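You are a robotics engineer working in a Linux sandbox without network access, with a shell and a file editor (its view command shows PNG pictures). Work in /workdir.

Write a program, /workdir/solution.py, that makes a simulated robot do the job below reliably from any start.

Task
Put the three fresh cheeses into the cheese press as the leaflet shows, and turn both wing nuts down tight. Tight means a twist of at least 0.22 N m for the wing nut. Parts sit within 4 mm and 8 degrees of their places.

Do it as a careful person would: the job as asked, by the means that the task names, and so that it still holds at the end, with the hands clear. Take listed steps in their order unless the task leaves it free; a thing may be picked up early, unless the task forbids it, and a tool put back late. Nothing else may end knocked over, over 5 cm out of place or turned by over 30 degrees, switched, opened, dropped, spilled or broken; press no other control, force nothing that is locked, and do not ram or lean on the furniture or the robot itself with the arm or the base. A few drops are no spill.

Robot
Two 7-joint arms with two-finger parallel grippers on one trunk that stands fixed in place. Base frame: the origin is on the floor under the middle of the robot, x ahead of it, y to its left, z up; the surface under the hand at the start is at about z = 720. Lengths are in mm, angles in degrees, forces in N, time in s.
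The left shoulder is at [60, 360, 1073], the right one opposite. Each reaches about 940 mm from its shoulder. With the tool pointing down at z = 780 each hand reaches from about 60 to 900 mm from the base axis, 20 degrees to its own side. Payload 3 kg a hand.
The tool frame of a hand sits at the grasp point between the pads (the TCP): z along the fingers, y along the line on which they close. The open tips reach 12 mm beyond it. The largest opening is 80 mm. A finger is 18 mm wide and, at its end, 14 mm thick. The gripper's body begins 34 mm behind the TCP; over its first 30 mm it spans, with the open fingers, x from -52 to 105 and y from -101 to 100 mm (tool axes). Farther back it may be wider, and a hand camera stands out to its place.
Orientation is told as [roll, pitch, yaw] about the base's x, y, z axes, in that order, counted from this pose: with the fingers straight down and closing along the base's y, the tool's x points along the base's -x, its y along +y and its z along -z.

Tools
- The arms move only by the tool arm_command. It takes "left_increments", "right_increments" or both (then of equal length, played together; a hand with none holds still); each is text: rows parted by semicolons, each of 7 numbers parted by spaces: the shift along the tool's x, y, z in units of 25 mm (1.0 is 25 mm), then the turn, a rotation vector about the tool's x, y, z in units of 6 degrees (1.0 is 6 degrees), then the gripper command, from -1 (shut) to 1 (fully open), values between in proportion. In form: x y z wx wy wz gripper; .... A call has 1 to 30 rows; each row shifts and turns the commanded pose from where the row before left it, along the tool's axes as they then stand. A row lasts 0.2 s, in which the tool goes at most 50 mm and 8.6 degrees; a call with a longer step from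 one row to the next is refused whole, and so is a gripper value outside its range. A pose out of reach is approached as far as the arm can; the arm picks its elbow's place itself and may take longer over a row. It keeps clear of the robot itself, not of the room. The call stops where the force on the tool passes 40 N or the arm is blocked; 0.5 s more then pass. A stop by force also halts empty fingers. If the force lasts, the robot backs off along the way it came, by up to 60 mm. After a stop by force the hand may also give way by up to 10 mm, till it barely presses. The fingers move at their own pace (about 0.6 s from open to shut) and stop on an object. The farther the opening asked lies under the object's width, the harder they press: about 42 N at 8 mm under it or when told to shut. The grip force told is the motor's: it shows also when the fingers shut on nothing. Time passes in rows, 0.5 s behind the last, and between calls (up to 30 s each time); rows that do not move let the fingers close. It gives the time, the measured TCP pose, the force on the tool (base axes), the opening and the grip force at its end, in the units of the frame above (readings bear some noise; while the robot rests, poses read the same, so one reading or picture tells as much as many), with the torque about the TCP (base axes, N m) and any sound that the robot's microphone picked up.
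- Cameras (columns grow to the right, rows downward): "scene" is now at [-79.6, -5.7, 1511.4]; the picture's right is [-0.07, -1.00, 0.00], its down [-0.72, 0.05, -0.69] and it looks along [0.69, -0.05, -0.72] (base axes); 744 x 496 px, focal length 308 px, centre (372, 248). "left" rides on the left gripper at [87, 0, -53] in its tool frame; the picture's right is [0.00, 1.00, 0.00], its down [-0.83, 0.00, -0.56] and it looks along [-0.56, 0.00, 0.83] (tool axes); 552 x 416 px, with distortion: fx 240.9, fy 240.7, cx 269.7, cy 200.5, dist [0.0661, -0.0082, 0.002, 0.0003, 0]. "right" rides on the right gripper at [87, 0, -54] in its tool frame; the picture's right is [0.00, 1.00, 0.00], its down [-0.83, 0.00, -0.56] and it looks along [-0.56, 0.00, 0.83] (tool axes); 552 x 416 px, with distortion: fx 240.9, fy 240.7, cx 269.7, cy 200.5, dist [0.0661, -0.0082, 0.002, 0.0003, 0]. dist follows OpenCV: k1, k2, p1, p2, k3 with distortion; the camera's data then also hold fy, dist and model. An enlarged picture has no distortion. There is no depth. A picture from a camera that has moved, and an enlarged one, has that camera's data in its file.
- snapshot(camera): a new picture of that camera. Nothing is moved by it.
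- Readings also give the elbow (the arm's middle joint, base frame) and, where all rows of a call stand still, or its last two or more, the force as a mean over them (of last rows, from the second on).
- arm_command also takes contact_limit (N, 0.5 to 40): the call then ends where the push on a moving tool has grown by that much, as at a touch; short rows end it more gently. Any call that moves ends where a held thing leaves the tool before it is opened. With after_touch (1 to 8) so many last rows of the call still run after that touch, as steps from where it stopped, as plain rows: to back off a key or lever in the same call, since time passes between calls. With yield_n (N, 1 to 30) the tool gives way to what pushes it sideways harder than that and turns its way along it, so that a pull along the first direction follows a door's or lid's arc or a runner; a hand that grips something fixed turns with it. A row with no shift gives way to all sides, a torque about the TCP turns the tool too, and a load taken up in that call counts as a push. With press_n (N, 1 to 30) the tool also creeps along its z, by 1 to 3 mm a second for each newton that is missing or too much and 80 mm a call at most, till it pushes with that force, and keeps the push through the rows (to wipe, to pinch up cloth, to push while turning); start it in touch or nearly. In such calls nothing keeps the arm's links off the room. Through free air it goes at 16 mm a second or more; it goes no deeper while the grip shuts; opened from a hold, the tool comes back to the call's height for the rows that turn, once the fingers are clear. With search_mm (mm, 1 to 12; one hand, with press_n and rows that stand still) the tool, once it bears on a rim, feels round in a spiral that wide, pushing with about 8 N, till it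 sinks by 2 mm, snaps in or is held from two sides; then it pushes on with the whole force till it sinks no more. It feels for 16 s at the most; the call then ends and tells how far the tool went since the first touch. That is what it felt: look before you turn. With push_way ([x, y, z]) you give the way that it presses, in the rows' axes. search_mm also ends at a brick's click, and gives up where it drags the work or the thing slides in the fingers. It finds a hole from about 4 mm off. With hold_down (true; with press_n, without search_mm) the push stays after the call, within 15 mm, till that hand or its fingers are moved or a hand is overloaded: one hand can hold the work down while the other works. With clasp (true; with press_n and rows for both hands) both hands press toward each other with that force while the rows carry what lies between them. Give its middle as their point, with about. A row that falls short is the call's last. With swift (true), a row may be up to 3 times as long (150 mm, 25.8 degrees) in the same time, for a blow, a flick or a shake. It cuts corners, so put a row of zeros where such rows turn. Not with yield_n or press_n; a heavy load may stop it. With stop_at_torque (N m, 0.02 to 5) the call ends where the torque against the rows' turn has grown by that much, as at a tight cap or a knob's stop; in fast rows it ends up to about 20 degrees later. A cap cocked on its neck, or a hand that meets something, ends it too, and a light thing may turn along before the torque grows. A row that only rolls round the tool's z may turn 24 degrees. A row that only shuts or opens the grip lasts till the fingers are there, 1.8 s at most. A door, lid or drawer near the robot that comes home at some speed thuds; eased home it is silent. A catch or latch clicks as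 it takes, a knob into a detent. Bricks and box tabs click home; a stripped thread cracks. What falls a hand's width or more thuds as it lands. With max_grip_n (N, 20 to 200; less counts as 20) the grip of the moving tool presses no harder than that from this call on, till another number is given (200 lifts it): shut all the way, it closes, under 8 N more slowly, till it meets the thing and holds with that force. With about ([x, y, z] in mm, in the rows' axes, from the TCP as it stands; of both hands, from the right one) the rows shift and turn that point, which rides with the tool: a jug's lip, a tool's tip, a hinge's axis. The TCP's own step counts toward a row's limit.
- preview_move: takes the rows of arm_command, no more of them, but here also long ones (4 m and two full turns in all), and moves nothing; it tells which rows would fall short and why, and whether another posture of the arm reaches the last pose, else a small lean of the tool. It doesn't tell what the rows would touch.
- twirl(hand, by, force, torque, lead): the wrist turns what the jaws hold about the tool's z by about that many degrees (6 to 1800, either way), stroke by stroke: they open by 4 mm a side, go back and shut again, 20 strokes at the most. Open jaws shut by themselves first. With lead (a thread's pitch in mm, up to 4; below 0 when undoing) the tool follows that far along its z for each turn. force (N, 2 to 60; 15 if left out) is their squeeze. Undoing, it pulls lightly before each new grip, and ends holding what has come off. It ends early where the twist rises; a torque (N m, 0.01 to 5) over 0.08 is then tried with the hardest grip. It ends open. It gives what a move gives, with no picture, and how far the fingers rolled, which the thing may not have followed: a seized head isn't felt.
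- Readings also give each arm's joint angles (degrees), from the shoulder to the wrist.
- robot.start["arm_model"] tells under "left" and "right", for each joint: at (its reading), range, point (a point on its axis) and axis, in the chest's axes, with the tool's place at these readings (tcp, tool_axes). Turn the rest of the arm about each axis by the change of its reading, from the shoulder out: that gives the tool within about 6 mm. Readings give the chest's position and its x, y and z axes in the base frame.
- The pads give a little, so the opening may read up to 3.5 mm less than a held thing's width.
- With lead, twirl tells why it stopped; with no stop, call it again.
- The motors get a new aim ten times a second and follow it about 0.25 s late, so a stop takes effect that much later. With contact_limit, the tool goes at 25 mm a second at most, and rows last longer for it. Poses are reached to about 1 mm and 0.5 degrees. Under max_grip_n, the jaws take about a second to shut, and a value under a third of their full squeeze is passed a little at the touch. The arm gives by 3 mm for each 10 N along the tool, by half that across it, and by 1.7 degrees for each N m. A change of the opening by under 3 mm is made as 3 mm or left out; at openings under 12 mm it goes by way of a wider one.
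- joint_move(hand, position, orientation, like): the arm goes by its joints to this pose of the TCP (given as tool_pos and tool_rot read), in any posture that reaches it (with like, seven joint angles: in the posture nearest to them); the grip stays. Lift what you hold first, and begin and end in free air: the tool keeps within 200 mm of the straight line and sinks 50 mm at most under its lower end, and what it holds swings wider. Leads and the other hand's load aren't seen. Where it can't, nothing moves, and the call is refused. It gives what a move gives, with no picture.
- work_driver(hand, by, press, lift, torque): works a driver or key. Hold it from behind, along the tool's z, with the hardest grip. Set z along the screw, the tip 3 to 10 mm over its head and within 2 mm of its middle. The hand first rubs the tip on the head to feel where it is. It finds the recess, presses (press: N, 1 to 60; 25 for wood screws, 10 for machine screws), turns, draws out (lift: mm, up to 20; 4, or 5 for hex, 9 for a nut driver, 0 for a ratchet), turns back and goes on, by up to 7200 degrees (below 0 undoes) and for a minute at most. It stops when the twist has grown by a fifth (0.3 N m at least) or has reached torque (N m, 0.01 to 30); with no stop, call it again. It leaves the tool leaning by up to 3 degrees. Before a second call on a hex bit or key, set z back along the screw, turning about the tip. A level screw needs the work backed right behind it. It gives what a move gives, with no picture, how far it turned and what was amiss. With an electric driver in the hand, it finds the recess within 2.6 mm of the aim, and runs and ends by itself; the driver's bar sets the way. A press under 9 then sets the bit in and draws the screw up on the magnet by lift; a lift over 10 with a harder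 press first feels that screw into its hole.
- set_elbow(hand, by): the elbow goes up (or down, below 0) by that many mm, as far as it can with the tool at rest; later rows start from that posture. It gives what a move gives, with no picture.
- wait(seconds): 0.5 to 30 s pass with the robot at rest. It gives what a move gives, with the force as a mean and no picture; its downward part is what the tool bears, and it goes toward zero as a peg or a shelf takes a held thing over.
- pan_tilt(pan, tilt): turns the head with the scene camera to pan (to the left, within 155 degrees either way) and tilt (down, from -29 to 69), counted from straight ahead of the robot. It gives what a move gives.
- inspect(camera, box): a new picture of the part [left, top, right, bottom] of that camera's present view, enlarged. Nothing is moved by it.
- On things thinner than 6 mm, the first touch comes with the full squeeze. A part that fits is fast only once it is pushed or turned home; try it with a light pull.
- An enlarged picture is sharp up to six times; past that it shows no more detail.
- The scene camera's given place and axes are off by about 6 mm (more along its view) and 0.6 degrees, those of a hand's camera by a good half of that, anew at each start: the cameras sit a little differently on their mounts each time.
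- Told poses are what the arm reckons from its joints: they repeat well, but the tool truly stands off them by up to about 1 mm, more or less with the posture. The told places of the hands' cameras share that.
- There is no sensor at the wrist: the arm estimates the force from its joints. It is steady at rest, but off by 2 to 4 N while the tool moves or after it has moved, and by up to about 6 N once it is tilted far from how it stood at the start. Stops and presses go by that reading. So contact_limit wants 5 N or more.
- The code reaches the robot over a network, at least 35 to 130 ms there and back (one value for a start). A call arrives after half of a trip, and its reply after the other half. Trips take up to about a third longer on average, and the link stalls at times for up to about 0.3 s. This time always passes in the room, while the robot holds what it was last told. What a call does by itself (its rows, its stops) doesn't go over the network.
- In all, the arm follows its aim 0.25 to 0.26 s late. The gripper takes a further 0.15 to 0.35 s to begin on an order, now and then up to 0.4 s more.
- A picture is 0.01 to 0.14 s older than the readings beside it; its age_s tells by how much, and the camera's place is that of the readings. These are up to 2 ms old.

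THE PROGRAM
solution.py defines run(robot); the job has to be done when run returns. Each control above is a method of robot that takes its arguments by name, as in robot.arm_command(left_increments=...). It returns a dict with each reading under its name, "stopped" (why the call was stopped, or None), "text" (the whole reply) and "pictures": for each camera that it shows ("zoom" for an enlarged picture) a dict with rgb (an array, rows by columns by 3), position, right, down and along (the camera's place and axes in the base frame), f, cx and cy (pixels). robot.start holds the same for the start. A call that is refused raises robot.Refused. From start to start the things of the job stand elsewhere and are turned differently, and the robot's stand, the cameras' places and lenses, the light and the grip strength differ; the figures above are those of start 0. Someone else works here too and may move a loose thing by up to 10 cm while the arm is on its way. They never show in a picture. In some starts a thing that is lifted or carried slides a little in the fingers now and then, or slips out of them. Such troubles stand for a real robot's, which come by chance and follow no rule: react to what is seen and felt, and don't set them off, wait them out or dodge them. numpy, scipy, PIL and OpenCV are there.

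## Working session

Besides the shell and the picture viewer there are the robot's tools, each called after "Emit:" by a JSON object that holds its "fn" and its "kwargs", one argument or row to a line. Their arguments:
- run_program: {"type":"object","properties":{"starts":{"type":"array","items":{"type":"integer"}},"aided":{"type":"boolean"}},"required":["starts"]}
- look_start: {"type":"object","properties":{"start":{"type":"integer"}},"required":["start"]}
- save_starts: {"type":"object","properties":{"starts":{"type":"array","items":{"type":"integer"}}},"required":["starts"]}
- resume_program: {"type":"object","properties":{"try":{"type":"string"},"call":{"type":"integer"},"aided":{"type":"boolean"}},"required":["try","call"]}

Start 0 reads:
t: 0.0
left_tool_pos: [488.9, 197.6, 1049.4]
left_tool_rot: [0.0, 0.1, -0.1]
left_wrist_force: [0.0, 0.0, 0.0]
left_moment: [0.0, 0.0, 0.0]
left_gripper_width: 80.0
left_finger_force: 0.1
left_joint angles: [14.0, -13.8, 6.5, 137.2, 1.9, 56.6, 19.2]
left_elbow: [62.0, 350.0, 1398.9]
right_tool_pos: [654.1, -165.7, 1087.6]
right_tool_rot: [0.0, 0.0, -0.1]
right_wrist_force: [0.0, 0.0, 0.0]
right_moment: [0.0, 0.0, 0.0]
right_gripper_width: 80.0
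right_finger_force: 0.1
right_joint angles: [14.4, 12.8, 4.1, 99.4, -1.0, 67.9, 18.8]
right_elbow: [204.0, -317.1, 1363.3]
chest position: [0.3, 0.1, 1072.8]
chest axes: [[1.0, -0.0004, 0.0], [0.0004, 1.0, 0.0], [0.0, 0.0, 1.0]]
head pan, tilt: [-3.9, 46.0]
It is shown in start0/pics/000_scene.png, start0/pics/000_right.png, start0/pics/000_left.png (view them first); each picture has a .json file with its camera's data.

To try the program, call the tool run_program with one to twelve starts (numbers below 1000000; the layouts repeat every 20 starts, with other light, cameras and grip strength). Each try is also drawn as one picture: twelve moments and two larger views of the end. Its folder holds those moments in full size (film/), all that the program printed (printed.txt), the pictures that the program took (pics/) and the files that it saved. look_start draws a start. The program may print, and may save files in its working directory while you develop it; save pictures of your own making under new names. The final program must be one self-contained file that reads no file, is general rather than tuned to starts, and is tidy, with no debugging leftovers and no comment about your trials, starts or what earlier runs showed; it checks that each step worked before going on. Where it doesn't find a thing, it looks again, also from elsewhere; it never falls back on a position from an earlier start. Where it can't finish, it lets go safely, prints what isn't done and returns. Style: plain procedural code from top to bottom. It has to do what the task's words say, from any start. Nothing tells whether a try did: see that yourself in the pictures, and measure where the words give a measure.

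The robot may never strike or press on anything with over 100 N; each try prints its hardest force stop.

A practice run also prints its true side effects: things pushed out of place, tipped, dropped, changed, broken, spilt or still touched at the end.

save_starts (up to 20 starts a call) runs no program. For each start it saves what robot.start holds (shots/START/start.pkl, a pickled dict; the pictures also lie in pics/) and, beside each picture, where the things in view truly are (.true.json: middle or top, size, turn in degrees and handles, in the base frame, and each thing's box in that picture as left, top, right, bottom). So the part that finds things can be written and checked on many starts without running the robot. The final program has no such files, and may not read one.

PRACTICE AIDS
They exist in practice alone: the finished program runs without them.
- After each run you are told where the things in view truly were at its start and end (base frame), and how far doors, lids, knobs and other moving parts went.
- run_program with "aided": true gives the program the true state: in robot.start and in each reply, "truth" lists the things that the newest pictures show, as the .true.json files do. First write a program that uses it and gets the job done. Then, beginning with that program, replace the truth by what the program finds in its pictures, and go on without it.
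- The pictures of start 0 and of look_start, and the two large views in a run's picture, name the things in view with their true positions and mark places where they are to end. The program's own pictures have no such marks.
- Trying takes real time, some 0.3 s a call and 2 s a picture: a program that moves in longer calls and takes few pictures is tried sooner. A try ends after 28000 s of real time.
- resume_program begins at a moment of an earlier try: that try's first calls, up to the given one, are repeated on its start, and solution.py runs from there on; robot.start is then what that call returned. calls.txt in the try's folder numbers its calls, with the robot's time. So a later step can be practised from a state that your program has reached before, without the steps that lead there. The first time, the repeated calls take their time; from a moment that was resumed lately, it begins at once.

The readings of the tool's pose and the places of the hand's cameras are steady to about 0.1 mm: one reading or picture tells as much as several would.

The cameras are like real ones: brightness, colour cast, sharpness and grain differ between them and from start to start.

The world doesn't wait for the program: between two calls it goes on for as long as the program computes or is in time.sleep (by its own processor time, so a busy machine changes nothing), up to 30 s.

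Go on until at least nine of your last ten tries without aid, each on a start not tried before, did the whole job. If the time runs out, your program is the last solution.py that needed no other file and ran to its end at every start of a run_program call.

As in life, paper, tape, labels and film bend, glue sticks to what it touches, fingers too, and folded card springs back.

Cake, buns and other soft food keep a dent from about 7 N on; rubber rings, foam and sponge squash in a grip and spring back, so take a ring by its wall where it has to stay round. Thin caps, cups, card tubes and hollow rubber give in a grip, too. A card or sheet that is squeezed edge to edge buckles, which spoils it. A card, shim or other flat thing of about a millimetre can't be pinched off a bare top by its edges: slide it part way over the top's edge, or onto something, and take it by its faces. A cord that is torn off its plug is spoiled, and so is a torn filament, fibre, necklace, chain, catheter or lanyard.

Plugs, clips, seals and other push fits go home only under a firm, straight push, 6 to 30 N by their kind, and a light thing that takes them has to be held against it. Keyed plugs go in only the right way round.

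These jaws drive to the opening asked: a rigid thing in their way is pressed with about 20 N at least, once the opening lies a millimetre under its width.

```bash
cd /workdir; ls -laR . | head -50; cat start0/pics/*.json; nproc; free -g; python3 -c "import cv2, numpy, scipy; print(cv2.__version__, numpy.__version__, scipy.__version__)"
```

```text
.:
total 16
drwxr-xr-x  4 agent agent 4096 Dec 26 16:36 .
drwxr-xr-x 22 root  root  4096 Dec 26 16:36 ..
drwxr-xr-x  2 agent agent 4096 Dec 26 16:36 pics
drwxr-xr-x  3 agent agent 4096 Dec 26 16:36 start0

./pics:
total 8
drwxr-xr-x 2 agent agent 4096 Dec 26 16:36 .
drwxr-xr-x 4 agent agent 4096 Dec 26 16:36 ..

./start0:
total 12
drwxr-xr-x 3 agent agent 4096 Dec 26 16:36 .
drwxr-xr-x 4 agent agent 4096 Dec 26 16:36 ..
drwxr-xr-x 2 agent agent 4096 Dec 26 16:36 pics

./start0/pics:
total 1128
drwxr-xr-x 2 agent agent   4096 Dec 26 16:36 .
drwxr-xr-x 3 agent agent   4096 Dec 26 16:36 ..
-rw-r--r-- 1 agent agent    268 Jan  1  1970 000_left.json
-rw-r--r-- 1 agent agent 316981 Jan  1  1970 000_left.png
-rw-r--r-- 1 agent agent    270 Jan  1  1970 000_right.json
-rw-r--r-- 1 agent agent 326068 Jan  1  1970 000_right.png
-rw-r--r-- 1 agent agent    195 Jan  1  1970 000_scene.json
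-rw-r--r-- 1 agent agent 484429 Jan  1  1970 000_scene.png
{"position": [402.5, 197.1, 1102.7], "right": [-0.0006, 1.0, -0.0003], "down": [0.8278, 0.0006, 0.5611], "along": [0.5611, 0.0, -0.8278], "f": 240.9, "cx": 269.7, "cy": 200.5, "fy": 240.7, "dist": [0.0661, -0.0082, 0.002, 0.0003, 0], "model": "radial", "age_s": 0.088}{"position": [567.6, -165.9, 1141.3], "right": [-0.0004, 1.0, -0.0002], "down": [0.827, 0.0004, 0.5621], "along": [0.5621, 0.0001, -0.827], "f": 240.9, "cx": 269.7, "cy": 200.5, "fy": 240.7, "dist": [0.0661, -0.0082, 0.002, 0.0003, 0], "model": "radial", "age_s": 0.096}{"position": [-79.6, -5.7, 1511.4], "right": [-0.0677, -0.9977, 0.0], "down": [-0.7179, 0.0487, -0.6944], "along": [0.6928, -0.047, -0.7196], "f": 307.7, "cx": 372.0, "cy": 248.0, "age_s": 0.082}2
               total        used        free      shared  buff/cache   available
Mem:               3           0           3           0           0           3
Swap:              0           0           0
4.12.0 2.3.5 1.16.1
```

View /workdir/start0/pics/000_scene.png

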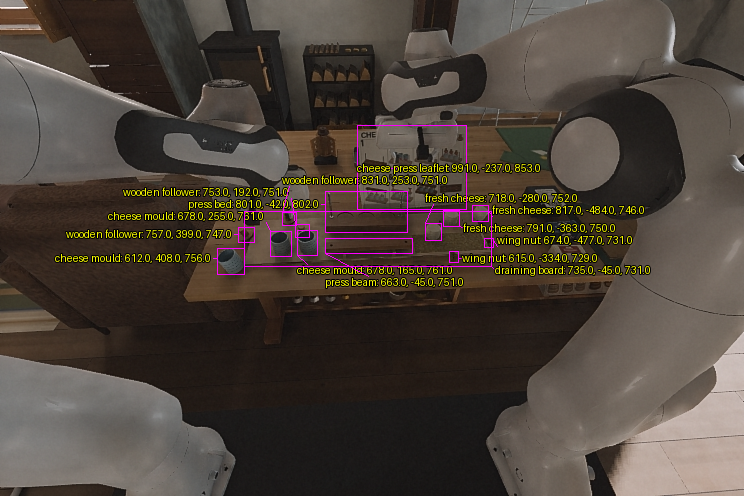

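View /workdir/start0/pics/000_right.png

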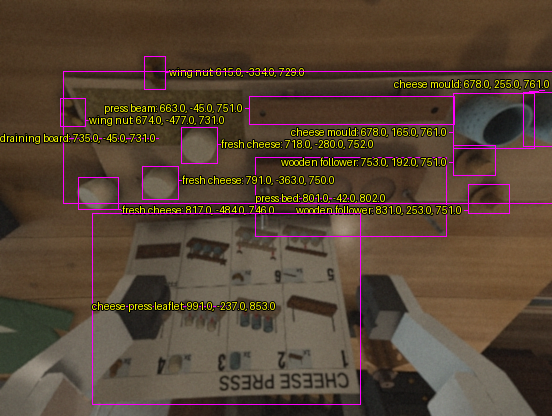

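View /workdir/start0/pics/000_left.png

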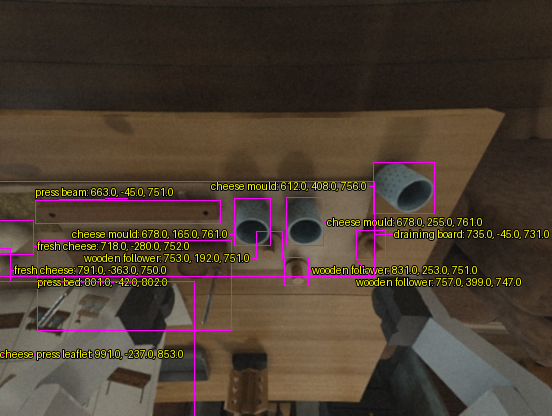

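Emit:
{"fn": "save_starts", "kwargs": {
  "starts": [0,1,2,3,4,5,6,7,8,9,10,11,12,13,14,15,16,17,18,19]
}}

```text
shots/0: start.pkl, pics/000_scene.true.json, pics/000_right.true.json, pics/000_left.true.json
shots/1: start.pkl, pics/000_scene.true.json, pics/000_right.true.json, pics/000_left.true.json
shots/2: start.pkl, pics/000_scene.true.json, pics/000_right.true.json, pics/000_left.true.json
shots/3: start.pkl, pics/000_scene.true.json, pics/000_right.true.json, pics/000_left.true.json
shots/4: start.pkl, pics/000_scene.true.json, pics/000_right.true.json, pics/000_left.true.json
shots/5: start.pkl, pics/000_scene.true.json, pics/000_right.true.json, pics/000_left.true.json
shots/6: start.pkl, pics/000_scene.true.json, pics/000_right.true.json, pics/000_left.true.json
shots/7: start.pkl, pics/000_scene.true.json, pics/000_right.true.json, pics/000_left.true.json
shots/8: start.pkl, pics/000_scene.true.json, pics/000_right.true.json, pics/000_left.true.json
shots/9: start.pkl, pics/000_scene.true.json, pics/000_right.true.json, pics/000_left.true.json
shots/10: start.pkl, pics/000_scene.true.json, pics/000_right.true.json, pics/000_left.true.json
shots/11: start.pkl, pics/000_scene.true.json, pics/000_right.true.json, pics/000_left.true.json
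shots/12: start.pkl, pics/000_scene.true.json, pics/000_right.true.json, pics/000_left.true.json
shots/13: start.pkl, pics/000_scene.true.json, pics/000_right.true.json, pics/000_left.true.json
shots/14: start.pkl, pics/000_scene.true.json, pics/000_right.true.json, pics/000_left.true.json
shots/15: start.pkl, pics/000_scene.true.json, pics/000_right.true.json, pics/000_left.true.json
shots/16: start.pkl, pics/000_scene.true.json, pics/000_right.true.json, pics/000_left.true.json
shots/17: start.pkl, pics/000_scene.true.json, pics/000_right.true.json, pics/000_left.true.json
shots/18: start.pkl, pics/000_scene.true.json, pics/000_right.true.json, pics/000_left.true.json
shots/19: start.pkl, pics/000_scene.true.json, pics/000_right.true.json, pics/000_left.true.json
```

```bash
cd /workdir; cat shots/0/pics/000_scene.true.json; echo; python3 -c "
import pickle
d=pickle.load(open('shots/0/start.pkl','rb'))
for k,v in d.items():
    if k=='pictures':
        for c,p in v.items(): print(c,{a:(b.shape if hasattr(b,'shape') and b.ndim>1 else b) for a,b in p.items()})
    else: print(k,':',v)
"; ls shots/0/pics
```

```text
{"time_s": 0.0, "things": [{"name": "press bed", "centre": [801.0, -42.0, 802.0], "size": [296.0, 96.0, 144.0], "yaw": 88.0, "tilt": 0, "foot_top_z": [730.0, 874.0], "box": [325, 191, 407, 232]}, {"name": "cheese mould", "centre": [678.0, 165.0, 761.0], "size": [60.0, 60.0, 62.0], "yaw": -90.0, "tilt": 0, "foot_top_z": [730.0, 792.0], "box": [297, 230, 317, 255]}, {"name": "fresh cheese", "centre": [718.0, -280.0, 752.0], "size": [51.0, 51.0, 40.0], "yaw": -79.0, "tilt": 0, "foot_top_z": [732.0, 772.0], "box": [425, 223, 441, 240]}, {"name": "wooden follower", "centre": [753.0, 192.0, 751.0], "size": [52.0, 52.0, 42.0], "yaw": -100.0, "tilt": 0, "foot_top_z":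 [730.0, 772.0], "box": [295, 224, 309, 237]}, {"name": "cheese mould", "centre": [678.0, 255.0, 761.0], "size": [60.0, 60.0, 62.0], "yaw": -90.0, "tilt": 0, "foot_top_z": [730.0, 792.0], "box": [270, 231, 291, 256]}, {"name": "fresh cheese", "centre": [817.0, -484.0, 746.0], "size": [51.0, 51.0, 40.0], "yaw": 15.0, "tilt": 19, "foot_top_z": [717.0, 775.0], "box": [472, 205, 488, 221]}, {"name": "wooden follower", "centre": [831.0, 253.0, 751.0], "size": [52.0, 52.0, 42.0], "yaw": -169.0, "tilt": 0, "foot_top_z": [730.0, 772.0], "box": [282, 212, 296, 225]}, {"name": "cheese mould", "centre": [612.0, 408.0, 756.0], "size": [60.0, 60.0, 62.0], "yaw": 75.0, "tilt": 11, "foot_top_z": [717.0, 794.0], "box": [217, 248, 244, 274]}, {"name": "fresh cheese", "centre": [791.0, -363.0, 750.0], "size": [51.0, 51.0, 40.0], "yaw": -157.0, "tilt": 0, "foot_top_z": [730.0, 770.0], "box": [443, 210, 459, 226]}, {"name": "wooden follower", "centre": [757.0, 399.0, 747.0], "size": [52.0, 52.0, 42.0], "yaw": 70.0, "tilt": 15, "foot_top_z": [718.0, 776.0], "box": [238, 227, 254, 242]}, {"name": "press beam", "centre": [663.0, -45.0, 751.0], "size": [296.0, 32.0, 18.0], "yaw": -90.0, "tilt": 0, "foot_top_z": [742.0, 760.0], "box": [325, 238, 412, 253]}, {"name": "wing nut", "centre": [615.0, -334.0, 729.0], "size": [42.0, 18.0, 22.0], "yaw": -179.0, "tilt": 90, "foot_top_z": [713.0, 744.0], "box": [449, 251, 458, 262]}, {"name": "wing nut", "centre": [674.0, -477.0, 731.0], "size": [42.0, 18.0, 22.0], "yaw": -177.0, "tilt": 80, "foot_top_z": [720.0, 742.0], "box": [484, 238, 493, 247]}, {"name": "draining board", "centre": [735.0, -45.0, 731.0], "size": [850.0, 224.0, 22.0], "yaw": -90.0, "tilt": 0, "foot_top_z": [720.0, 742.0], "box": [244, 211, 491, 266]}, {"name": "cheese press leaflet",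 "centre": [991.0, -237.0, 853.0], "size": [420.0, 193.0, 265.0], "yaw": -86.0, "tilt": 0, "foot_top_z": [720.0, 985.0], "box": [357, 125, 466, 209]}]}
stopped : None
text : t: 0.0
left_tool_pos: [488.9, 197.6, 1049.4]
left_tool_rot: [0.0, 0.1, -0.1]
left_wrist_force: [0.0, 0.0, 0.0]
left_moment: [0.0, 0.0, 0.0]
left_gripper_width: 80.0
left_finger_force: 0.1
left_joint angles: [14.0, -13.8, 6.5, 137.2, 1.9, 56.6, 19.2]
left_elbow: [62.0, 350.0, 1398.9]
right_tool_pos: [654.1, -165.7, 1087.6]
right_tool_rot: [0.0, 0.0, -0.1]
right_wrist_force: [0.0, 0.0, 0.0]
right_moment: [0.0, 0.0, 0.0]
right_gripper_width: 80.0
right_finger_force: 0.1
right_joint angles: [14.4, 12.8, 4.1, 99.4, -1.0, 67.9, 18.8]
right_elbow: [204.0, -317.1, 1363.3]
chest position: [0.3, 0.1, 1072.8]
chest axes: [[1.0, -0.0004, 0.0], [0.0004, 1.0, 0.0], [0.0, 0.0, 1.0]]
head pan, tilt: [-3.9, 46.0]
t : 0.0
left_tool_pos : [488.9, 197.6, 1049.4]
left_tool_rot : [0.0, 0.1, -0.1]
left_wrist_force : [0.0, 0.0, 0.0]
left_moment : [0.0, 0.0, 0.0]
left_gripper_width : 80.0
left_finger_force : 0.1
left_joint angles : [14.0, -13.8, 6.5, 137.2, 1.9, 56.6, 19.2]
left_elbow : [62.0, 350.0, 1398.9]
right_tool_pos : [654.1, -165.7, 1087.6]
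right_tool_rot : [0.0, 0.0, -0.1]
right_wrist_force : [0.0, 0.0, 0.0]
right_moment : [0.0, 0.0, 0.0]
right_gripper_width : 80.0
right_finger_force : 0.1
right_joint angles : [14.4, 12.8, 4.1, 99.4, -1.0, 67.9, 18.8]
right_elbow : [204.0, -317.1, 1363.3]
chest position : [0.3, 0.1, 1072.8]
chest axes : [[1.0, -0.0004, 0.0], [0.0004, 1.0, 0.0], [0.0, 0.0, 1.0]]
head pan, tilt : [-3.9, 46.0]
scene {'position': array([ -79.6,   -5.7, 1511.4]), 'right': array([-0.0677, -0.9977,  0.    ]), 'down': array([-0.7179,  0.0487, -0.6944]), 'along': array([ 0.6928, -0.047 , -0.7196]), 'f': 307.7, 'cx': 372.0, 'cy': 248.0, 'age_s': 0.082, 'rgb': (496, 744, 3)}
right {'position': array([ 567.6, -165.9, 1141.3]), 'right': array([-4.e-04,  1.e+00, -2.e-04]), 'down': array([8.270e-01, 4.000e-04, 5.621e-01]), 'along': array([ 5.621e-01,  1.000e-04, -8.270e-01]), 'f': 240.9, 'cx': 269.7, 'cy': 200.5, 'fy': 240.7, 'dist': array([ 0.0661, -0.0082,  0.002 ,  0.0003,  0.    ]), 'model': 'radial', 'age_s': 0.096, 'rgb': (416, 552, 3)}
left {'position': array([ 402.5,  197.1, 1102.7]), 'right': array([-6.e-04,  1.e+00, -3.e-04]), 'down': array([8.278e-01, 6.000e-04, 5.611e-01]), 'along': array([ 0.5611,  0.    , -0.8278]), 'f': 240.9, 'cx': 269.7, 'cy': 200.5, 'fy': 240.7, 'dist': array([ 0.0661, -0.0082,  0.002 ,  0.0003,  0.    ]), 'model': 'radial', 'age_s': 0.088, 'rgb': (416, 552, 3)}
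arm_model : {'left': {'at': [14.0, -13.82, 6.45, 137.23, 1.87, 56.59, 19.2], 'range': [[-164.0, 164.0], [-99.0, 99.0], [-164.0, 164.0], [6.0, 174.0], [-164.0, 164.0], [-33.0, 179.0], [-209.0, 119.0]], 'point': [[60.0, 360.0, 0.0], [60.0, 360.0, 0.0], [-13.3, 378.3, 306.8], [61.7, 350.0, 326.4], [406.2, 226.9, 183.4], [406.2, 226.9, 183.4], [489.1, 197.9, 76.3]], 'axis': [[0.0, 0.0, -1.0], [0.2419, 0.9703, 0.0], [0.2318, -0.0578, -0.971], [0.3463, 0.9377, 0.0269], [-0.7874, 0.275, 0.5517], [0.3295, 0.9442, -0.0003], [0.0012, -0.0001, 1.0]], 'slides': [False, False, False, False, False, False, False], 'tcp': [489.0, 197.9, -23.7], 'tool_axes': [[-1.0, 0.0007, 0.0012], [0.0007, 1.0, 0.0001], [-0.0012, 0.0001, -1.0]]}, 'right': {'at': [14.4, 12.82, 4.11, 99.35, -0.98, 67.86, 18.82], 'range': [[-164.0, 164.0], [-99.0, 99.0], [-164.0, 164.0], [6.0, 174.0], [-164.0, 164.0], [-33.0, 179.0], [-209.0, 119.0]], 'point': [[60.0, -360.0, 0.0], [60.0, -360.0, 0.0], [127.9, -342.6, 308.1], [204.2, -316.9, 289.9], [570.8, -193.8, 221.6], [570.8, -193.8, 221.6], [654.1, -165.5, 114.6]], 'axis': [[0.0, 0.0, 1.0], [-0.2486, 0.9686, 0.0], [0.2149, 0.0552, 0.9751], [-0.3156, 0.9488, 0.0159], [0.877, 0.2981, -0.3768], [-0.3218, 0.9468, 0.0], [0.0, 0.0, -1.0]], 'slides': [False, False, False, False, False, False, False], 'tcp': [654.1, -165.4, 14.6], 'tool_axes': [[-1.0, 0.0008, 0.0], [0.0008, 1.0, 0.0], [0.0, 0.0, -1.0]]}}
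000_left.json
000_left.png
000_left.true.json
000_right.json
000_right.png
000_right.true.json
000_scene.json
000_scene.png
000_scene.true.json
```

```bash
cd /workdir; python3 -c "
import json,pickle
for s in range(20):
    th={}
    d=pickle.load(open(f'shots/{s}/start.pkl','rb'))
    print('=====',s,d['left_tool_pos'],d['left_tool_rot'],d['right_tool_pos'],d['right_tool_rot'],d['head pan, tilt'],d['chest position'])
    for c in ['scene','left','right']:
        for t in json.load(open(f'shots/{s}/pics/000_{c}.true.json'))['things']:
            th[(t['name'],tuple(t['centre']))]=t
    for k in sorted(th):
        t=th[k]; print('  ',t['name'],t['centre'],t['size'],t['yaw'],t['tilt'],t['foot_top_z'])
" > all.txt; head -120 all.txt
```

```text
===== 0 [488.9, 197.6, 1049.4] [0.0, 0.1, -0.1] [654.1, -165.7, 1087.6] [0.0, 0.0, -0.1] [-3.9, 46.0] [0.3, 0.1, 1072.8]
   cheese mould [612.0, 408.0, 756.0] [60.0, 60.0, 62.0] 75.0 11 [717.0, 794.0]
   cheese mould [678.0, 165.0, 761.0] [60.0, 60.0, 62.0] -90.0 0 [730.0, 792.0]
   cheese mould [678.0, 255.0, 761.0] [60.0, 60.0, 62.0] -90.0 0 [730.0, 792.0]
   cheese press leaflet [991.0, -237.0, 853.0] [420.0, 193.0, 265.0] -86.0 0 [720.0, 985.0]
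   draining board [735.0, -45.0, 731.0] [850.0, 224.0, 22.0] -90.0 0 [720.0, 742.0]
   fresh cheese [718.0, -280.0, 752.0] [51.0, 51.0, 40.0] -79.0 0 [732.0, 772.0]
   fresh cheese [791.0, -363.0, 750.0] [51.0, 51.0, 40.0] -157.0 0 [730.0, 770.0]
   fresh cheese [817.0, -484.0, 746.0] [51.0, 51.0, 40.0] 15.0 19 [717.0, 775.0]
   press beam [663.0, -45.0, 751.0] [296.0, 32.0, 18.0] -90.0 0 [742.0, 760.0]
   press bed [801.0, -42.0, 802.0] [296.0, 96.0, 144.0] 88.0 0 [730.0, 874.0]
   wing nut [615.0, -334.0, 729.0] [42.0, 18.0, 22.0] -179.0 90 [713.0, 744.0]
   wing nut [674.0, -477.0, 731.0] [42.0, 18.0, 22.0] -177.0 80 [720.0, 742.0]
   wooden follower [753.0, 192.0, 751.0] [52.0, 52.0, 42.0] -100.0 0 [730.0, 772.0]
   wooden follower [757.0, 399.0, 747.0] [52.0, 52.0, 42.0] 70.0 15 [718.0, 776.0]
   wooden follower [831.0, 253.0, 751.0] [52.0, 52.0, 42.0] -169.0 0 [730.0, 772.0]
===== 1 [492.6, 413.2, 982.1] [0.0, 0.0, -0.1] [515.4, -120.0, 1066.4] [0.0, 0.0, -0.1] [9.0, 44.6] [0.2, 0.2, 1073.0]
   cheese mould [605.0, 475.0, 756.0] [60.0, 60.0, 62.0] 87.0 12 [719.0, 793.0]
   cheese mould [649.0, 306.0, 761.0] [60.0, 60.0, 62.0] -76.0 0 [730.0, 792.0]
   cheese mould [750.0, 481.0, 761.0] [60.0, 60.0, 62.0] -75.0 0 [730.0, 792.0]
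   fresh cheese [583.0, -246.0, 745.0] [51.0, 51.0, 40.0] 116.0 15 [717.0, 773.0]
   fresh cheese [631.0, -122.0, 752.0] [51.0, 51.0, 40.0] 80.0 0 [732.0, 772.0]
   fresh cheese [663.0, -193.0, 752.0] [51.0, 51.0, 40.0] -92.0 0 [732.0, 772.0]
   press beam [657.0, 95.0, 751.0] [296.0, 32.0, 18.0] -92.0 0 [742.0, 760.0]
   press bed [779.0, 90.0, 802.0] [296.0, 96.0, 144.0] -92.0 0 [730.0, 874.0]
   wing nut [796.0, -307.0, 739.0] [42.0, 18.0, 22.0] 77.0 90 [730.0, 748.0]
   wing nut [843.0, -176.0, 729.0] [42.0, 18.0, 22.0] 83.0 90 [720.0, 738.0]
   wooden follower [657.0, 388.0, 751.0] [52.0, 52.0, 42.0] 79.0 0 [730.0, 772.0]
   wooden follower [743.0, 356.0, 751.0] [52.0, 52.0, 42.0] -35.0 0 [730.0, 772.0]
   wooden follower [838.0, 380.0, 751.0] [52.0, 52.0, 42.0] 0.0 0 [730.0, 772.0]
===== 2 [563.1, 327.0, 1012.8] [0.0, 0.0, 0.0] [520.3, -182.1, 1084.6] [0.0, 0.0, 0.0] [-0.9, 42.9] [0.0, 0.0, 1073.1]
   cheese mould [669.0, 162.0, 761.0] [60.0, 60.0, 62.0] 19.0 0 [730.0, 792.0]
   cheese mould [671.0, 259.0, 761.0] [60.0, 60.0, 62.0] 164.0 0 [730.0, 792.0]
   cheese mould [839.0, 321.0, 757.0] [60.0, 60.0, 62.0] 6.0 14 [719.0, 795.0]
   draining board [719.0, -74.0, 731.0] [850.0, 224.0, 22.0] -88.0 0 [720.0, 742.0]
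   fresh cheese [630.0, -331.0, 752.0] [51.0, 51.0, 40.0] -170.0 0 [732.0, 772.0]
   fresh cheese [722.0, -363.0, 752.0] [51.0, 51.0, 40.0] -86.0 4 [730.0, 774.0]
   fresh cheese [797.0, -289.0, 750.0] [51.0, 51.0, 40.0] 97.0 0 [730.0, 770.0]
   press beam [647.0, -76.0, 751.0] [296.0, 32.0, 18.0] -88.0 0 [742.0, 760.0]
   press bed [769.0, -72.0, 802.0] [296.0, 96.0, 144.0] -88.0 0 [730.0, 874.0]
   wing nut [822.0, -393.0, 739.0] [42.0, 18.0, 22.0] 162.0 90 [730.0, 748.0]
   wing nut [825.0, -467.0, 739.0] [42.0, 18.0, 22.0] -120.0 90 [730.0, 748.0]
   wooden follower [645.0, 378.0, 741.0] [52.0, 52.0, 42.0] 26.0 0 [720.0, 762.0]
   wooden follower [774.0, 121.0, 751.0] [52.0, 52.0, 42.0] -3.0 0 [730.0, 772.0]
   wooden follower [777.0, 242.0, 751.0] [52.0, 52.0, 42.0] -14.0 0 [730.0, 772.0]
===== 3 [493.2, 341.9, 1058.8] [0.0, 0.0, 0.0] [552.1, -203.1, 1079.6] [0.0, 0.1, -0.1] [5.1, 43.7] [0.1, 0.1, 1073.0]
   cheese mould [574.0, 440.0, 757.0] [60.0, 60.0, 62.0] 48.0 16 [716.0, 799.0]
   cheese mould [648.0, 343.0, 761.0] [60.0, 60.0, 62.0] -90.0 0 [730.0, 792.0]
   cheese mould [680.0, 249.0, 761.0] [60.0, 60.0, 62.0] 92.0 0 [730.0, 792.0]
   fresh cheese [583.0, -173.0, 747.0] [51.0, 51.0, 40.0] -98.0 24 [717.0, 777.0]
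   fresh cheese [654.0, -357.0, 752.0] [51.0, 51.0, 40.0] 58.0 0 [732.0, 772.0]
   fresh cheese [719.0, -164.0, 750.0] [51.0, 51.0, 40.0] -61.0 0 [730.0, 770.0]
   press beam [632.0, 43.0, 751.0] [296.0, 32.0, 18.0] -90.0 0 [742.0, 760.0]
   press bed [754.0, 44.0, 802.0] [296.0, 96.0, 144.0] -90.0 0 [730.0, 874.0]
   wing nut [802.0, -165.0, 739.0] [42.0, 18.0, 22.0] 125.0 90 [723.0, 754.0]
   wing nut [832.0, -350.0, 729.0] [42.0, 18.0, 22.0] -102.0 90 [720.0, 738.0]
   wooden follower [582.0, 246.0, 749.0] [52.0, 52.0, 42.0] 84.0 23 [718.0, 779.0]
   wooden follower [825.0, 262.0, 749.0] [52.0, 52.0, 42.0] 115.0 25 [715.0, 783.0]
   wooden follower [840.0, 364.0, 746.0] [52.0, 52.0, 42.0] 159.0 13 [718.0, 774.0]
===== 4 [519.0, 232.8, 1010.3] [0.1, 0.0, -0.1] [552.8, -298.9, 1083.7] [0.0, -0.1, 0.1] [-0.8, 44.1] [-0.0, 0.0, 1073.0]
   cheese mould [699.0, 136.0, 761.0] [60.0, 60.0, 62.0] -179.0 0 [730.0, 792.0]
   cheese mould [745.0, 359.0, 756.0] [60.0, 60.0, 62.0] 12.0 13 [718.0, 794.0]
   cheese mould [795.0, 159.0, 761.0] [60.0, 60.0, 62.0] 125.0 0 [730.0, 792.0]
   fresh cheese [700.0, -286.0, 752.0] [51.0, 51.0, 40.0] 36.0 0 [732.0, 772.0]
   fresh cheese [712.0, -369.0, 752.0] [51.0, 51.0, 40.0] 22.0 0 [732.0, 772.0]
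   fresh cheese [798.0, -530.0, 746.0] [51.0, 51.0, 40.0] -32.0 19 [716.0, 776.0]
   press beam [698.0, -90.0, 751.0] [296.0, 32.0, 18.0] -90.0 0 [742.0, 760.0]
   press bed [820.0, -90.0, 802.0] [296.0, 96.0, 144.0] -90.0 0 [730.0, 874.0]
   wing nut [637.0, -503.0, 729.0] [42.0, 18.0, 22.0] 95.0 90 [720.0, 738.0]
   wing nut [783.0, -363.0, 739.0] [42.0, 18.0, 22.0] 17.0 90 [730.0, 748.0]
   wooden follower [637.0, 38.0, 746.0] [52.0, 52.0, 42.0] -2.0 15 [719.0, 773.0]
   wooden follower [832.0, 346.0, 748.0] [52.0, 52.0, 42.0] 34.0 21 [715.0, 781.0]
   wooden follower [901.0, 153.0, 747.0] [52.0, 52.0, 42.0] -51.0 15 [717.0, 776.0]
===== 5 [491.7, 207.0, 1026.4] [0.0, 0.0, 0.0] [643.1, -172.6, 1046.5] [0.0, 0.0, 0.0] [-2.8, 44.4] [-0.0, -0.0, 1073.0]
   cheese mould [578.0, 356.0, 756.0] [60.0, 60.0, 62.0] -19.0 13 [718.0, 795.0]
   cheese mould [690.0, 265.0, 761.0] [60.0, 60.0, 62.0] -93.0 0 [730.0, 792.0]
   cheese mould [835.0, 272.0, 759.0] [60.0, 60.0, 62.0] -139.0 20 [715.0, 802.0]
   draining board [697.0, -39.0, 731.0] [850.0, 224.0, 22.0] -93.0 0 [720.0, 742.0]
   fresh cheese [662.0, -328.0, 752.0] [51.0, 51.0, 40.0] 179.0 0 [732.0, 772.0]
   fresh cheese [727.0, -488.0, 745.0] [51.0, 51.0, 40.0] -39.0 15 [717.0, 773.0]
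   fresh cheese [763.0, -240.0, 750.0] [51.0, 51.0, 40.0] -154.0 0 [730.0, 770.0]
   press beam [625.0, -36.0, 751.0] [296.0, 32.0, 18.0] -93.0 0 [742.0, 760.0]
   press bed [747.0, -41.0, 802.0] [296.0, 96.0, 144.0] -93.0 0 [730.0, 874.0]
   wing nut [662.0, -404.0, 741.0] [42.0, 18.0, 22.0] 69.0 90 [725.0, 756.0]
   wing nut [804.0, -355.0, 729.0] [42.0, 18.0, 22.0] -171.0 88 [713.0, 745.0]
   wooden follower [749.0, 397.0, 748.0] [52.0, 52.0, 42.0] 26.0 20 [716.0, 780.0]
   wooden follower [754.0, 149.0, 751.0] [52.0, 52.0, 42.0] 98.0 0 [730.0, 772.0]
   wooden follower [833.0, 171.0, 747.0] [52.0, 52.0, 42.0] 81.0 18 [719.0, 776.0]
===== 6 [439.1, 306.4, 1039.4] [0.0, 0.0, 0.0] [612.1, -119.9, 994.4] [0.0, 0.0, 0.0] [3.7, 44.2] [0.2, -0.0, 1073.0]
   cheese mould [584.0, 151.0, 756.0] [60.0, 60.0, 62.0] -1.0 12 [719.0, 793.0]
   cheese mould [649.0, 468.0, 761.0] [60.0, 60.0, 62.0] 114.0 0 [730.0, 792.0]
   cheese mould [668.0, 347.0, 761.0] [60.0, 60.0, 62.0] -90.0 0 [730.0, 792.0]
   draining board [722.0, 47.0, 731.0] [850.0, 224.0, 22.0] -90.0 0 [720.0, 742.0]
   fresh cheese [585.0, -195.0, 745.0] [51.0, 51.0, 40.0] 141.0 14 [717.0, 772.0]
   fresh cheese [586.0, -330.0, 745.0] [51.0, 51.0, 40.0] -2.0 14 [719.0, 771.0]
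   fresh cheese [791.0, -292.0, 750.0] [51.0, 51.0, 40.0] 109.0 0 [730.0, 770.0]
   press beam [650.0, 47.0, 751.0] [296.0, 32.0, 18.0] -90.0 0 [742.0, 760.0]
   press bed [772.0, 47.0, 802.0] [296.0, 96.0, 144.0] -90.0 0 [730.0, 874.0]
   wing nut [603.0, -267.0, 729.0] [42.0, 18.0, 22.0] 125.0 87 [713.0, 745.0]
   wing nut [793.0, -396.0, 729.0] [42.0, 18.0, 22.0] -26.0 90 [713.0, 744.0]
   wooden follower [756.0, 331.0, 751.0] [52.0, 52.0, 42.0] -85.0 0 [730.0, 772.0]
   wooden follower [780.0, 464.0, 751.0] [52.0, 52.0, 42.0] 169.0 0 [730.0, 772.0]
   wooden follower [851.0, 357.0, 747.0] [52.0, 52.0, 42.0] 130.0 17 [716.0, 778.0]
===== 7 [450.7, 281.7, 991.2] [0.0, 0.1, 0.0] [594.8, -173.1, 1030.0] [-0.1, 0.1, 0.0] [3.6, 44.5] [0.1, 0.1, 1073.0]
   cheese mould [591.0, 256.0, 758.0] [60.0, 60.0, 62.0] -176.0 17 [719.0, 797.0]
   cheese mould [641.0, 159.0, 761.0] [60.0, 60.0, 62.0] -176.0 0 [730.0, 792.0]
   cheese mould [681.0, 395.0, 756.0] [60.0, 60.0, 62.0] -138.0 13 [717.0, 796.0]
   cheese press leaflet [975.0, -118.0, 853.0] [420.0, 193.0, 265.0] -96.0 0 [720.0, 985.0]
   draining board [715.0, -55.0, 731.0] [850.0, 224.0, 22.0] -91.0 0 [720.0, 742.0]
   fresh cheese [587.0, -248.0, 746.0] [51.0, 51.0, 40.0] 179.0 19 [719.0, 773.0]
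   fresh cheese [709.0, -337.0, 752.0] [51.0, 51.0, 40.0] -88.0 4 [730.0, 773.0]
   fresh cheese [811.0, -410.0, 750.0] [51.0, 51.0, 40.0] 138.0 0 [730.0, 770.0]
   press beam [643.0, -55.0, 751.0] [296.0, 32.0, 18.0] -91.0 0 [742.0, 760.0]
   press bed [758.0, -12.0, 802.0] [296.0, 96.0, 144.0] -97.0 0 [730.0, 874.0]
   wing nut [712.0, -484.0, 731.0] [42.0, 18.0, 22.0] 157.0 78 [718.0, 744.0]
   wing nut [718.0, -274.0, 738.0] [42.0, 18.0, 22.0] 86.0 122 [724.0, 751.0]
   wooden follower [757.0, 193.0, 751.0] [52.0, 52.0, 42.0] -133.0 0 [730.0, 772.0]
   wooden follower [848.0, 266.0, 747.0] [52.0, 52.0, 42.0] -82.0 17 [718.0, 775.0]
   wooden follower [854.0, 383.0, 741.0] [52.0, 52.0, 42.0] -86.0 0 [720.0, 762.0]
===== 8 [586.0, 247.0, 993.3] [0.0, 0.0, -0.1] [653.7, -175.8, 979.7] [0.0, 0.0, 0.0] [0.2, 42.8] [0.0, 0.1, 1073.1]
```

```bash
cd /workdir; python3 -c "
import pickle,numpy as np,cv2
ims=[]
for s in range(20):
    d=pickle.load(open(f'shots/{s}/start.pkl','rb'))
    im=d['pictures']['scene']['rgb'][80:330,170:570]
    ims.append(im)
m=np.vstack([np.hstack(ims[i*4:i*4+4]) for i in range(5)])
cv2.imwrite('m_scene.png',m[:,:,::-1])
"
```

```text
(no output)
```

View /workdir/m_scene.png

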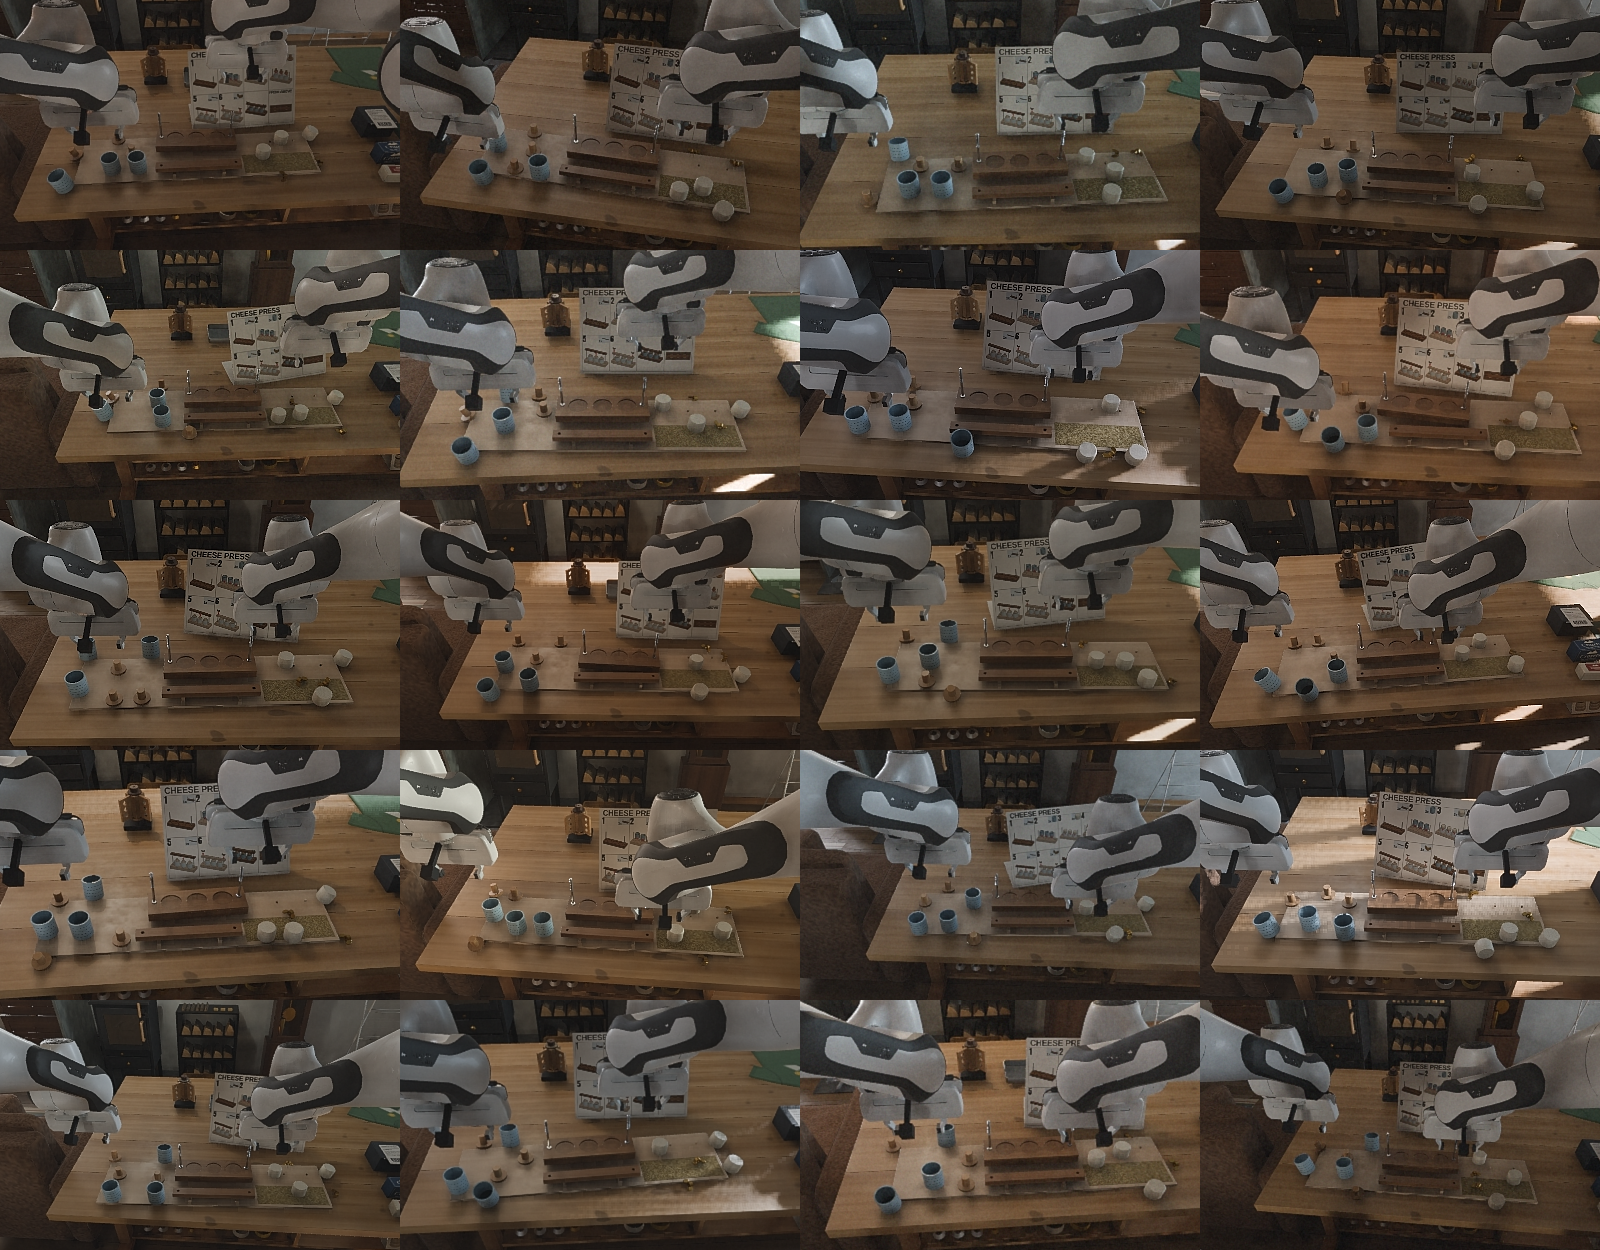

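```bash
cd /workdir; tail -n +120 all.txt | grep -v "60.0, 60.0\|xxx" | sed 's/\[[0-9.]*, [0-9.]*, [0-9.]*\] \(-\?[0-9.]* [0-9]* \[\)/\1/' | grep -E "=====|nut|bed|leaflet|beam"; grep -c . all.txt; echo; grep -E "mould|cheese \[|follower" all.txt | awk '{print $(NF-2)}' | sort -n | uniq -c
```

```text
===== 8 [586.0, 247.0, 993.3] [0.0, 0.0, -0.1] [653.7, -175.8, 979.7] [0.0, 0.0, 0.0] [0.2, 42.8] [0.0, 0.1, 1073.1]
   cheese press leaflet [1054.0, -147.0, 853.0] -98.0 0 [720.0, 985.0]
   press beam [660.0, -23.0, 751.0] -89.0 0 [742.0, 760.0]
   press bed [782.0, -20.0, 802.0] -89.0 0 [730.0, 874.0]
   wing nut [705.0, -377.0, 741.0] 115.0 90 [725.0, 756.0]
   wing nut [711.0, -305.0, 741.0] -52.0 90 [725.0, 756.0]
===== 9 [603.6, 323.3, 997.3] [0.0, 0.0, 0.0] [598.2, -164.4, 1041.1] [0.0, 0.0, 0.0] [0.3, 44.3] [-0.1, 0.0, 1072.9]
   press beam [648.0, -40.0, 751.0] -90.0 0 [742.0, 760.0]
   press bed [749.0, -53.0, 802.0] 86.0 0 [730.0, 874.0]
   wing nut [773.0, -453.0, 739.0] 175.0 90 [723.0, 754.0]
   wing nut [826.0, -399.0, 739.0] -129.0 90 [723.0, 754.0]
===== 10 [572.1, 194.2, 1064.2] [0.0, 0.0, -0.1] [622.5, -206.1, 1049.3] [0.0, 0.0, 0.0] [-2.3, 43.2] [-0.1, -0.0, 1073.2]
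   press beam [694.0, -105.0, 751.0] -92.0 0 [742.0, 760.0]
   press bed [816.0, -109.0, 802.0] -92.0 0 [730.0, 874.0]
   wing nut [674.0, -549.0, 729.0] -46.0 90 [713.0, 744.0]
   wing nut [849.0, -306.0, 739.0] -40.0 90 [730.0, 748.0]
===== 11 [591.7, 316.4, 988.1] [0.0, 0.0, -0.1] [533.4, -151.0, 997.6] [0.0, 0.0, 0.0] [-4.6, 45.6] [0.1, -0.0, 1073.1]
   press beam [638.0, -60.0, 751.0] -89.0 0 [742.0, 760.0]
   press bed [760.0, -58.0, 802.0] -89.0 0 [730.0, 874.0]
   wing nut [716.0, -478.0, 738.0] -39.0 90 [722.0, 755.0]
   wing nut [835.0, -285.0, 729.0] -154.0 88 [713.0, 745.0]
===== 12 [512.5, 245.6, 1073.2] [0.0, 0.0, 0.0] [537.1, -174.4, 1078.6] [0.0, 0.0, 0.0] [-5.1, 44.3] [0.1, 0.1, 1073.1]
   press beam [648.0, -40.0, 751.0] -90.0 0 [742.0, 760.0]
   press bed [771.0, -71.0, 802.0] 92.0 0 [730.0, 874.0]
   wing nut [611.0, -483.0, 729.0] -159.0 90 [720.0, 738.0]
   wing nut [714.0, -344.0, 739.0] -144.0 90 [730.0, 748.0]
===== 13 [517.9, 391.1, 1073.5] [0.0, 0.0, 0.0] [479.1, -75.7, 1007.6] [0.0, 0.0, 0.0] [5.5, 44.0] [0.0, 0.1, 1072.9]
   press beam [653.0, 56.0, 751.0] -90.0 0 [742.0, 760.0]
   press bed [775.0, 56.0, 802.0] -90.0 0 [730.0, 874.0]
   wing nut [589.0, -243.0, 729.0] -171.0 90 [720.0, 738.0]
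   wing nut [812.0, -354.0, 739.0] 161.0 90 [730.0, 748.0]
===== 14 [524.1, 205.6, 1062.7] [0.1, 0.0, -0.1] [492.2, -198.2, 992.5] [-0.1, 0.0, 0.1] [2.6, 44.8] [0.1, 0.0, 1073.1]
   press beam [653.0, -75.0, 751.0] -88.0 0 [742.0, 760.0]
   press bed [775.0, -70.0, 802.0] -88.0 0 [730.0, 874.0]
   wing nut [628.0, -414.0, 736.0] -158.0 135 [715.0, 757.0]
   wing nut [813.0, -383.0, 739.0] 39.0 90 [730.0, 748.0]
===== 15 [546.1, 382.6, 1017.6] [0.0, 0.0, 0.0] [558.3, -182.9, 1022.3] [0.0, 0.0, 0.0] [2.2, 44.3] [0.2, -0.0, 1073.0]
   press beam [656.0, 6.0, 751.0] -90.0 0 [742.0, 760.0]
   press bed [778.0, 6.0, 802.0] -90.0 0 [730.0, 874.0]
   wing nut [731.0, -373.0, 739.0] -126.0 90 [725.0, 752.0]
   wing nut [832.0, -202.0, 739.0] -53.0 90 [723.0, 754.0]
===== 16 [584.5, 380.6, 1003.7] [0.0, 0.0, -0.1] [568.1, -157.0, 1013.9] [0.0, 0.0, 0.0] [3.3, 42.5] [0.1, -0.0, 1073.1]
   press beam [619.0, 6.0, 751.0] -88.0 0 [742.0, 760.0]
   press bed [741.0, 10.0, 802.0] -88.0 0 [730.0, 874.0]
   wing nut [665.0, -446.0, 729.0] -10.0 90 [720.0, 738.0]
   wing nut [821.0, -298.0, 729.0] -104.0 89 [713.0, 744.0]
===== 17 [491.4, 247.3, 1055.1] [0.1, 0.0, -0.2] [599.9, -133.8, 1039.5] [0.0, 0.0, -0.1] [-3.0, 45.1] [0.0, -0.1, 1073.0]
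   press beam [652.0, -14.0, 751.0] -87.0 0 [742.0, 760.0]
   press bed [774.0, -7.0, 802.0] -87.0 0 [730.0, 874.0]
   wing nut [614.0, -308.0, 729.0] -161.0 90 [713.0, 744.0]
   wing nut [701.0, -358.0, 741.0] -74.0 90 [732.0, 750.0]
===== 18 [532.3, 138.3, 1035.5] [0.0, 0.0, 0.1] [503.6, -226.4, 1015.0] [0.0, 0.1, 0.0] [-4.9, 44.8] [0.0, -0.1, 1073.0]
   press beam [636.0, -146.0, 751.0] -90.0 0 [742.0, 760.0]
   press bed [758.0, -147.0, 802.0] -90.0 0 [730.0, 874.0]
   wing nut [678.0, -597.0, 729.0] 14.0 90 [713.0, 744.0]
   wing nut [829.0, -497.0, 729.0] 2.0 91 [713.0, 744.0]
===== 19 [587.9, 350.6, 1018.4] [0.0, 0.0, 0.0] [558.6, -96.0, 1004.2] [0.0, 0.0, 0.0] [5.4, 44.4] [0.0, 0.0, 1073.0]
   press beam [648.0, 10.0, 751.0] -90.0 0 [742.0, 760.0]
   press bed [770.0, 10.0, 802.0] -90.0 0 [730.0, 874.0]
   wing nut [655.0, -206.0, 741.0] -114.0 90 [732.0, 750.0]
   wing nut [721.0, -204.0, 739.0] -72.0 90 [730.0, 748.0]
300

    100 0
      2 3
      4 4
      1 5
      2 9
      1 10
      1 11
      6 12
     17 13
     10 14
     10 15
      3 16
      5 17
      2 18
      5 19
      3 20
      1 21
      1 22
      3 23
      1 24
      1 25
      1 90
```

```bash
cd /workdir; cat > solution.py <<'EOF'
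import numpy as np, cv2, pickle
def run(robot):
    s=robot.start
    print(s['right_tool_pos'])
    r=robot.joint_move(hand='right',position=[560,-450,1050],orientation=[0,0,0])
    print(r['text'])
    r=robot.joint_move(hand='left',position=[520,450,1050],orientation=[0,0,0])
    print(r['text'])
    r=robot.snapshot(camera='scene')
    print(r['text'], r['pictures'].keys())
    r=robot.inspect(camera='scene',box=[350,115,480,215])
    print(r['text'], {k:(v.shape if k=='rgb' else v) for k,v in r['pictures']['zoom'].items()})
    r=robot.inspect(camera='scene',box=[310,180,430,260])
    r=robot.inspect(camera='scene',box=[410,190,510,270])
    r=robot.inspect(camera='scene',box=[210,200,330,280])
    r=robot.joint_move(hand='right',position=[760,-237,960],orientation=[0,-15,0])
    print(r['text'])
    r=robot.snapshot(camera='right')
    r=robot.inspect(camera='right',box=[100,120,440,380])
    print(r['text'], {k:(v.shape if k=='rgb' else v) for k,v in r['pictures']['zoom'].items()})
    r=robot.arm_command(right_increments='0 0 0 0 0 0 1')
    print(r['text'], r.keys(), r['pictures'].keys())
EOF
```

```text
(no output)
```

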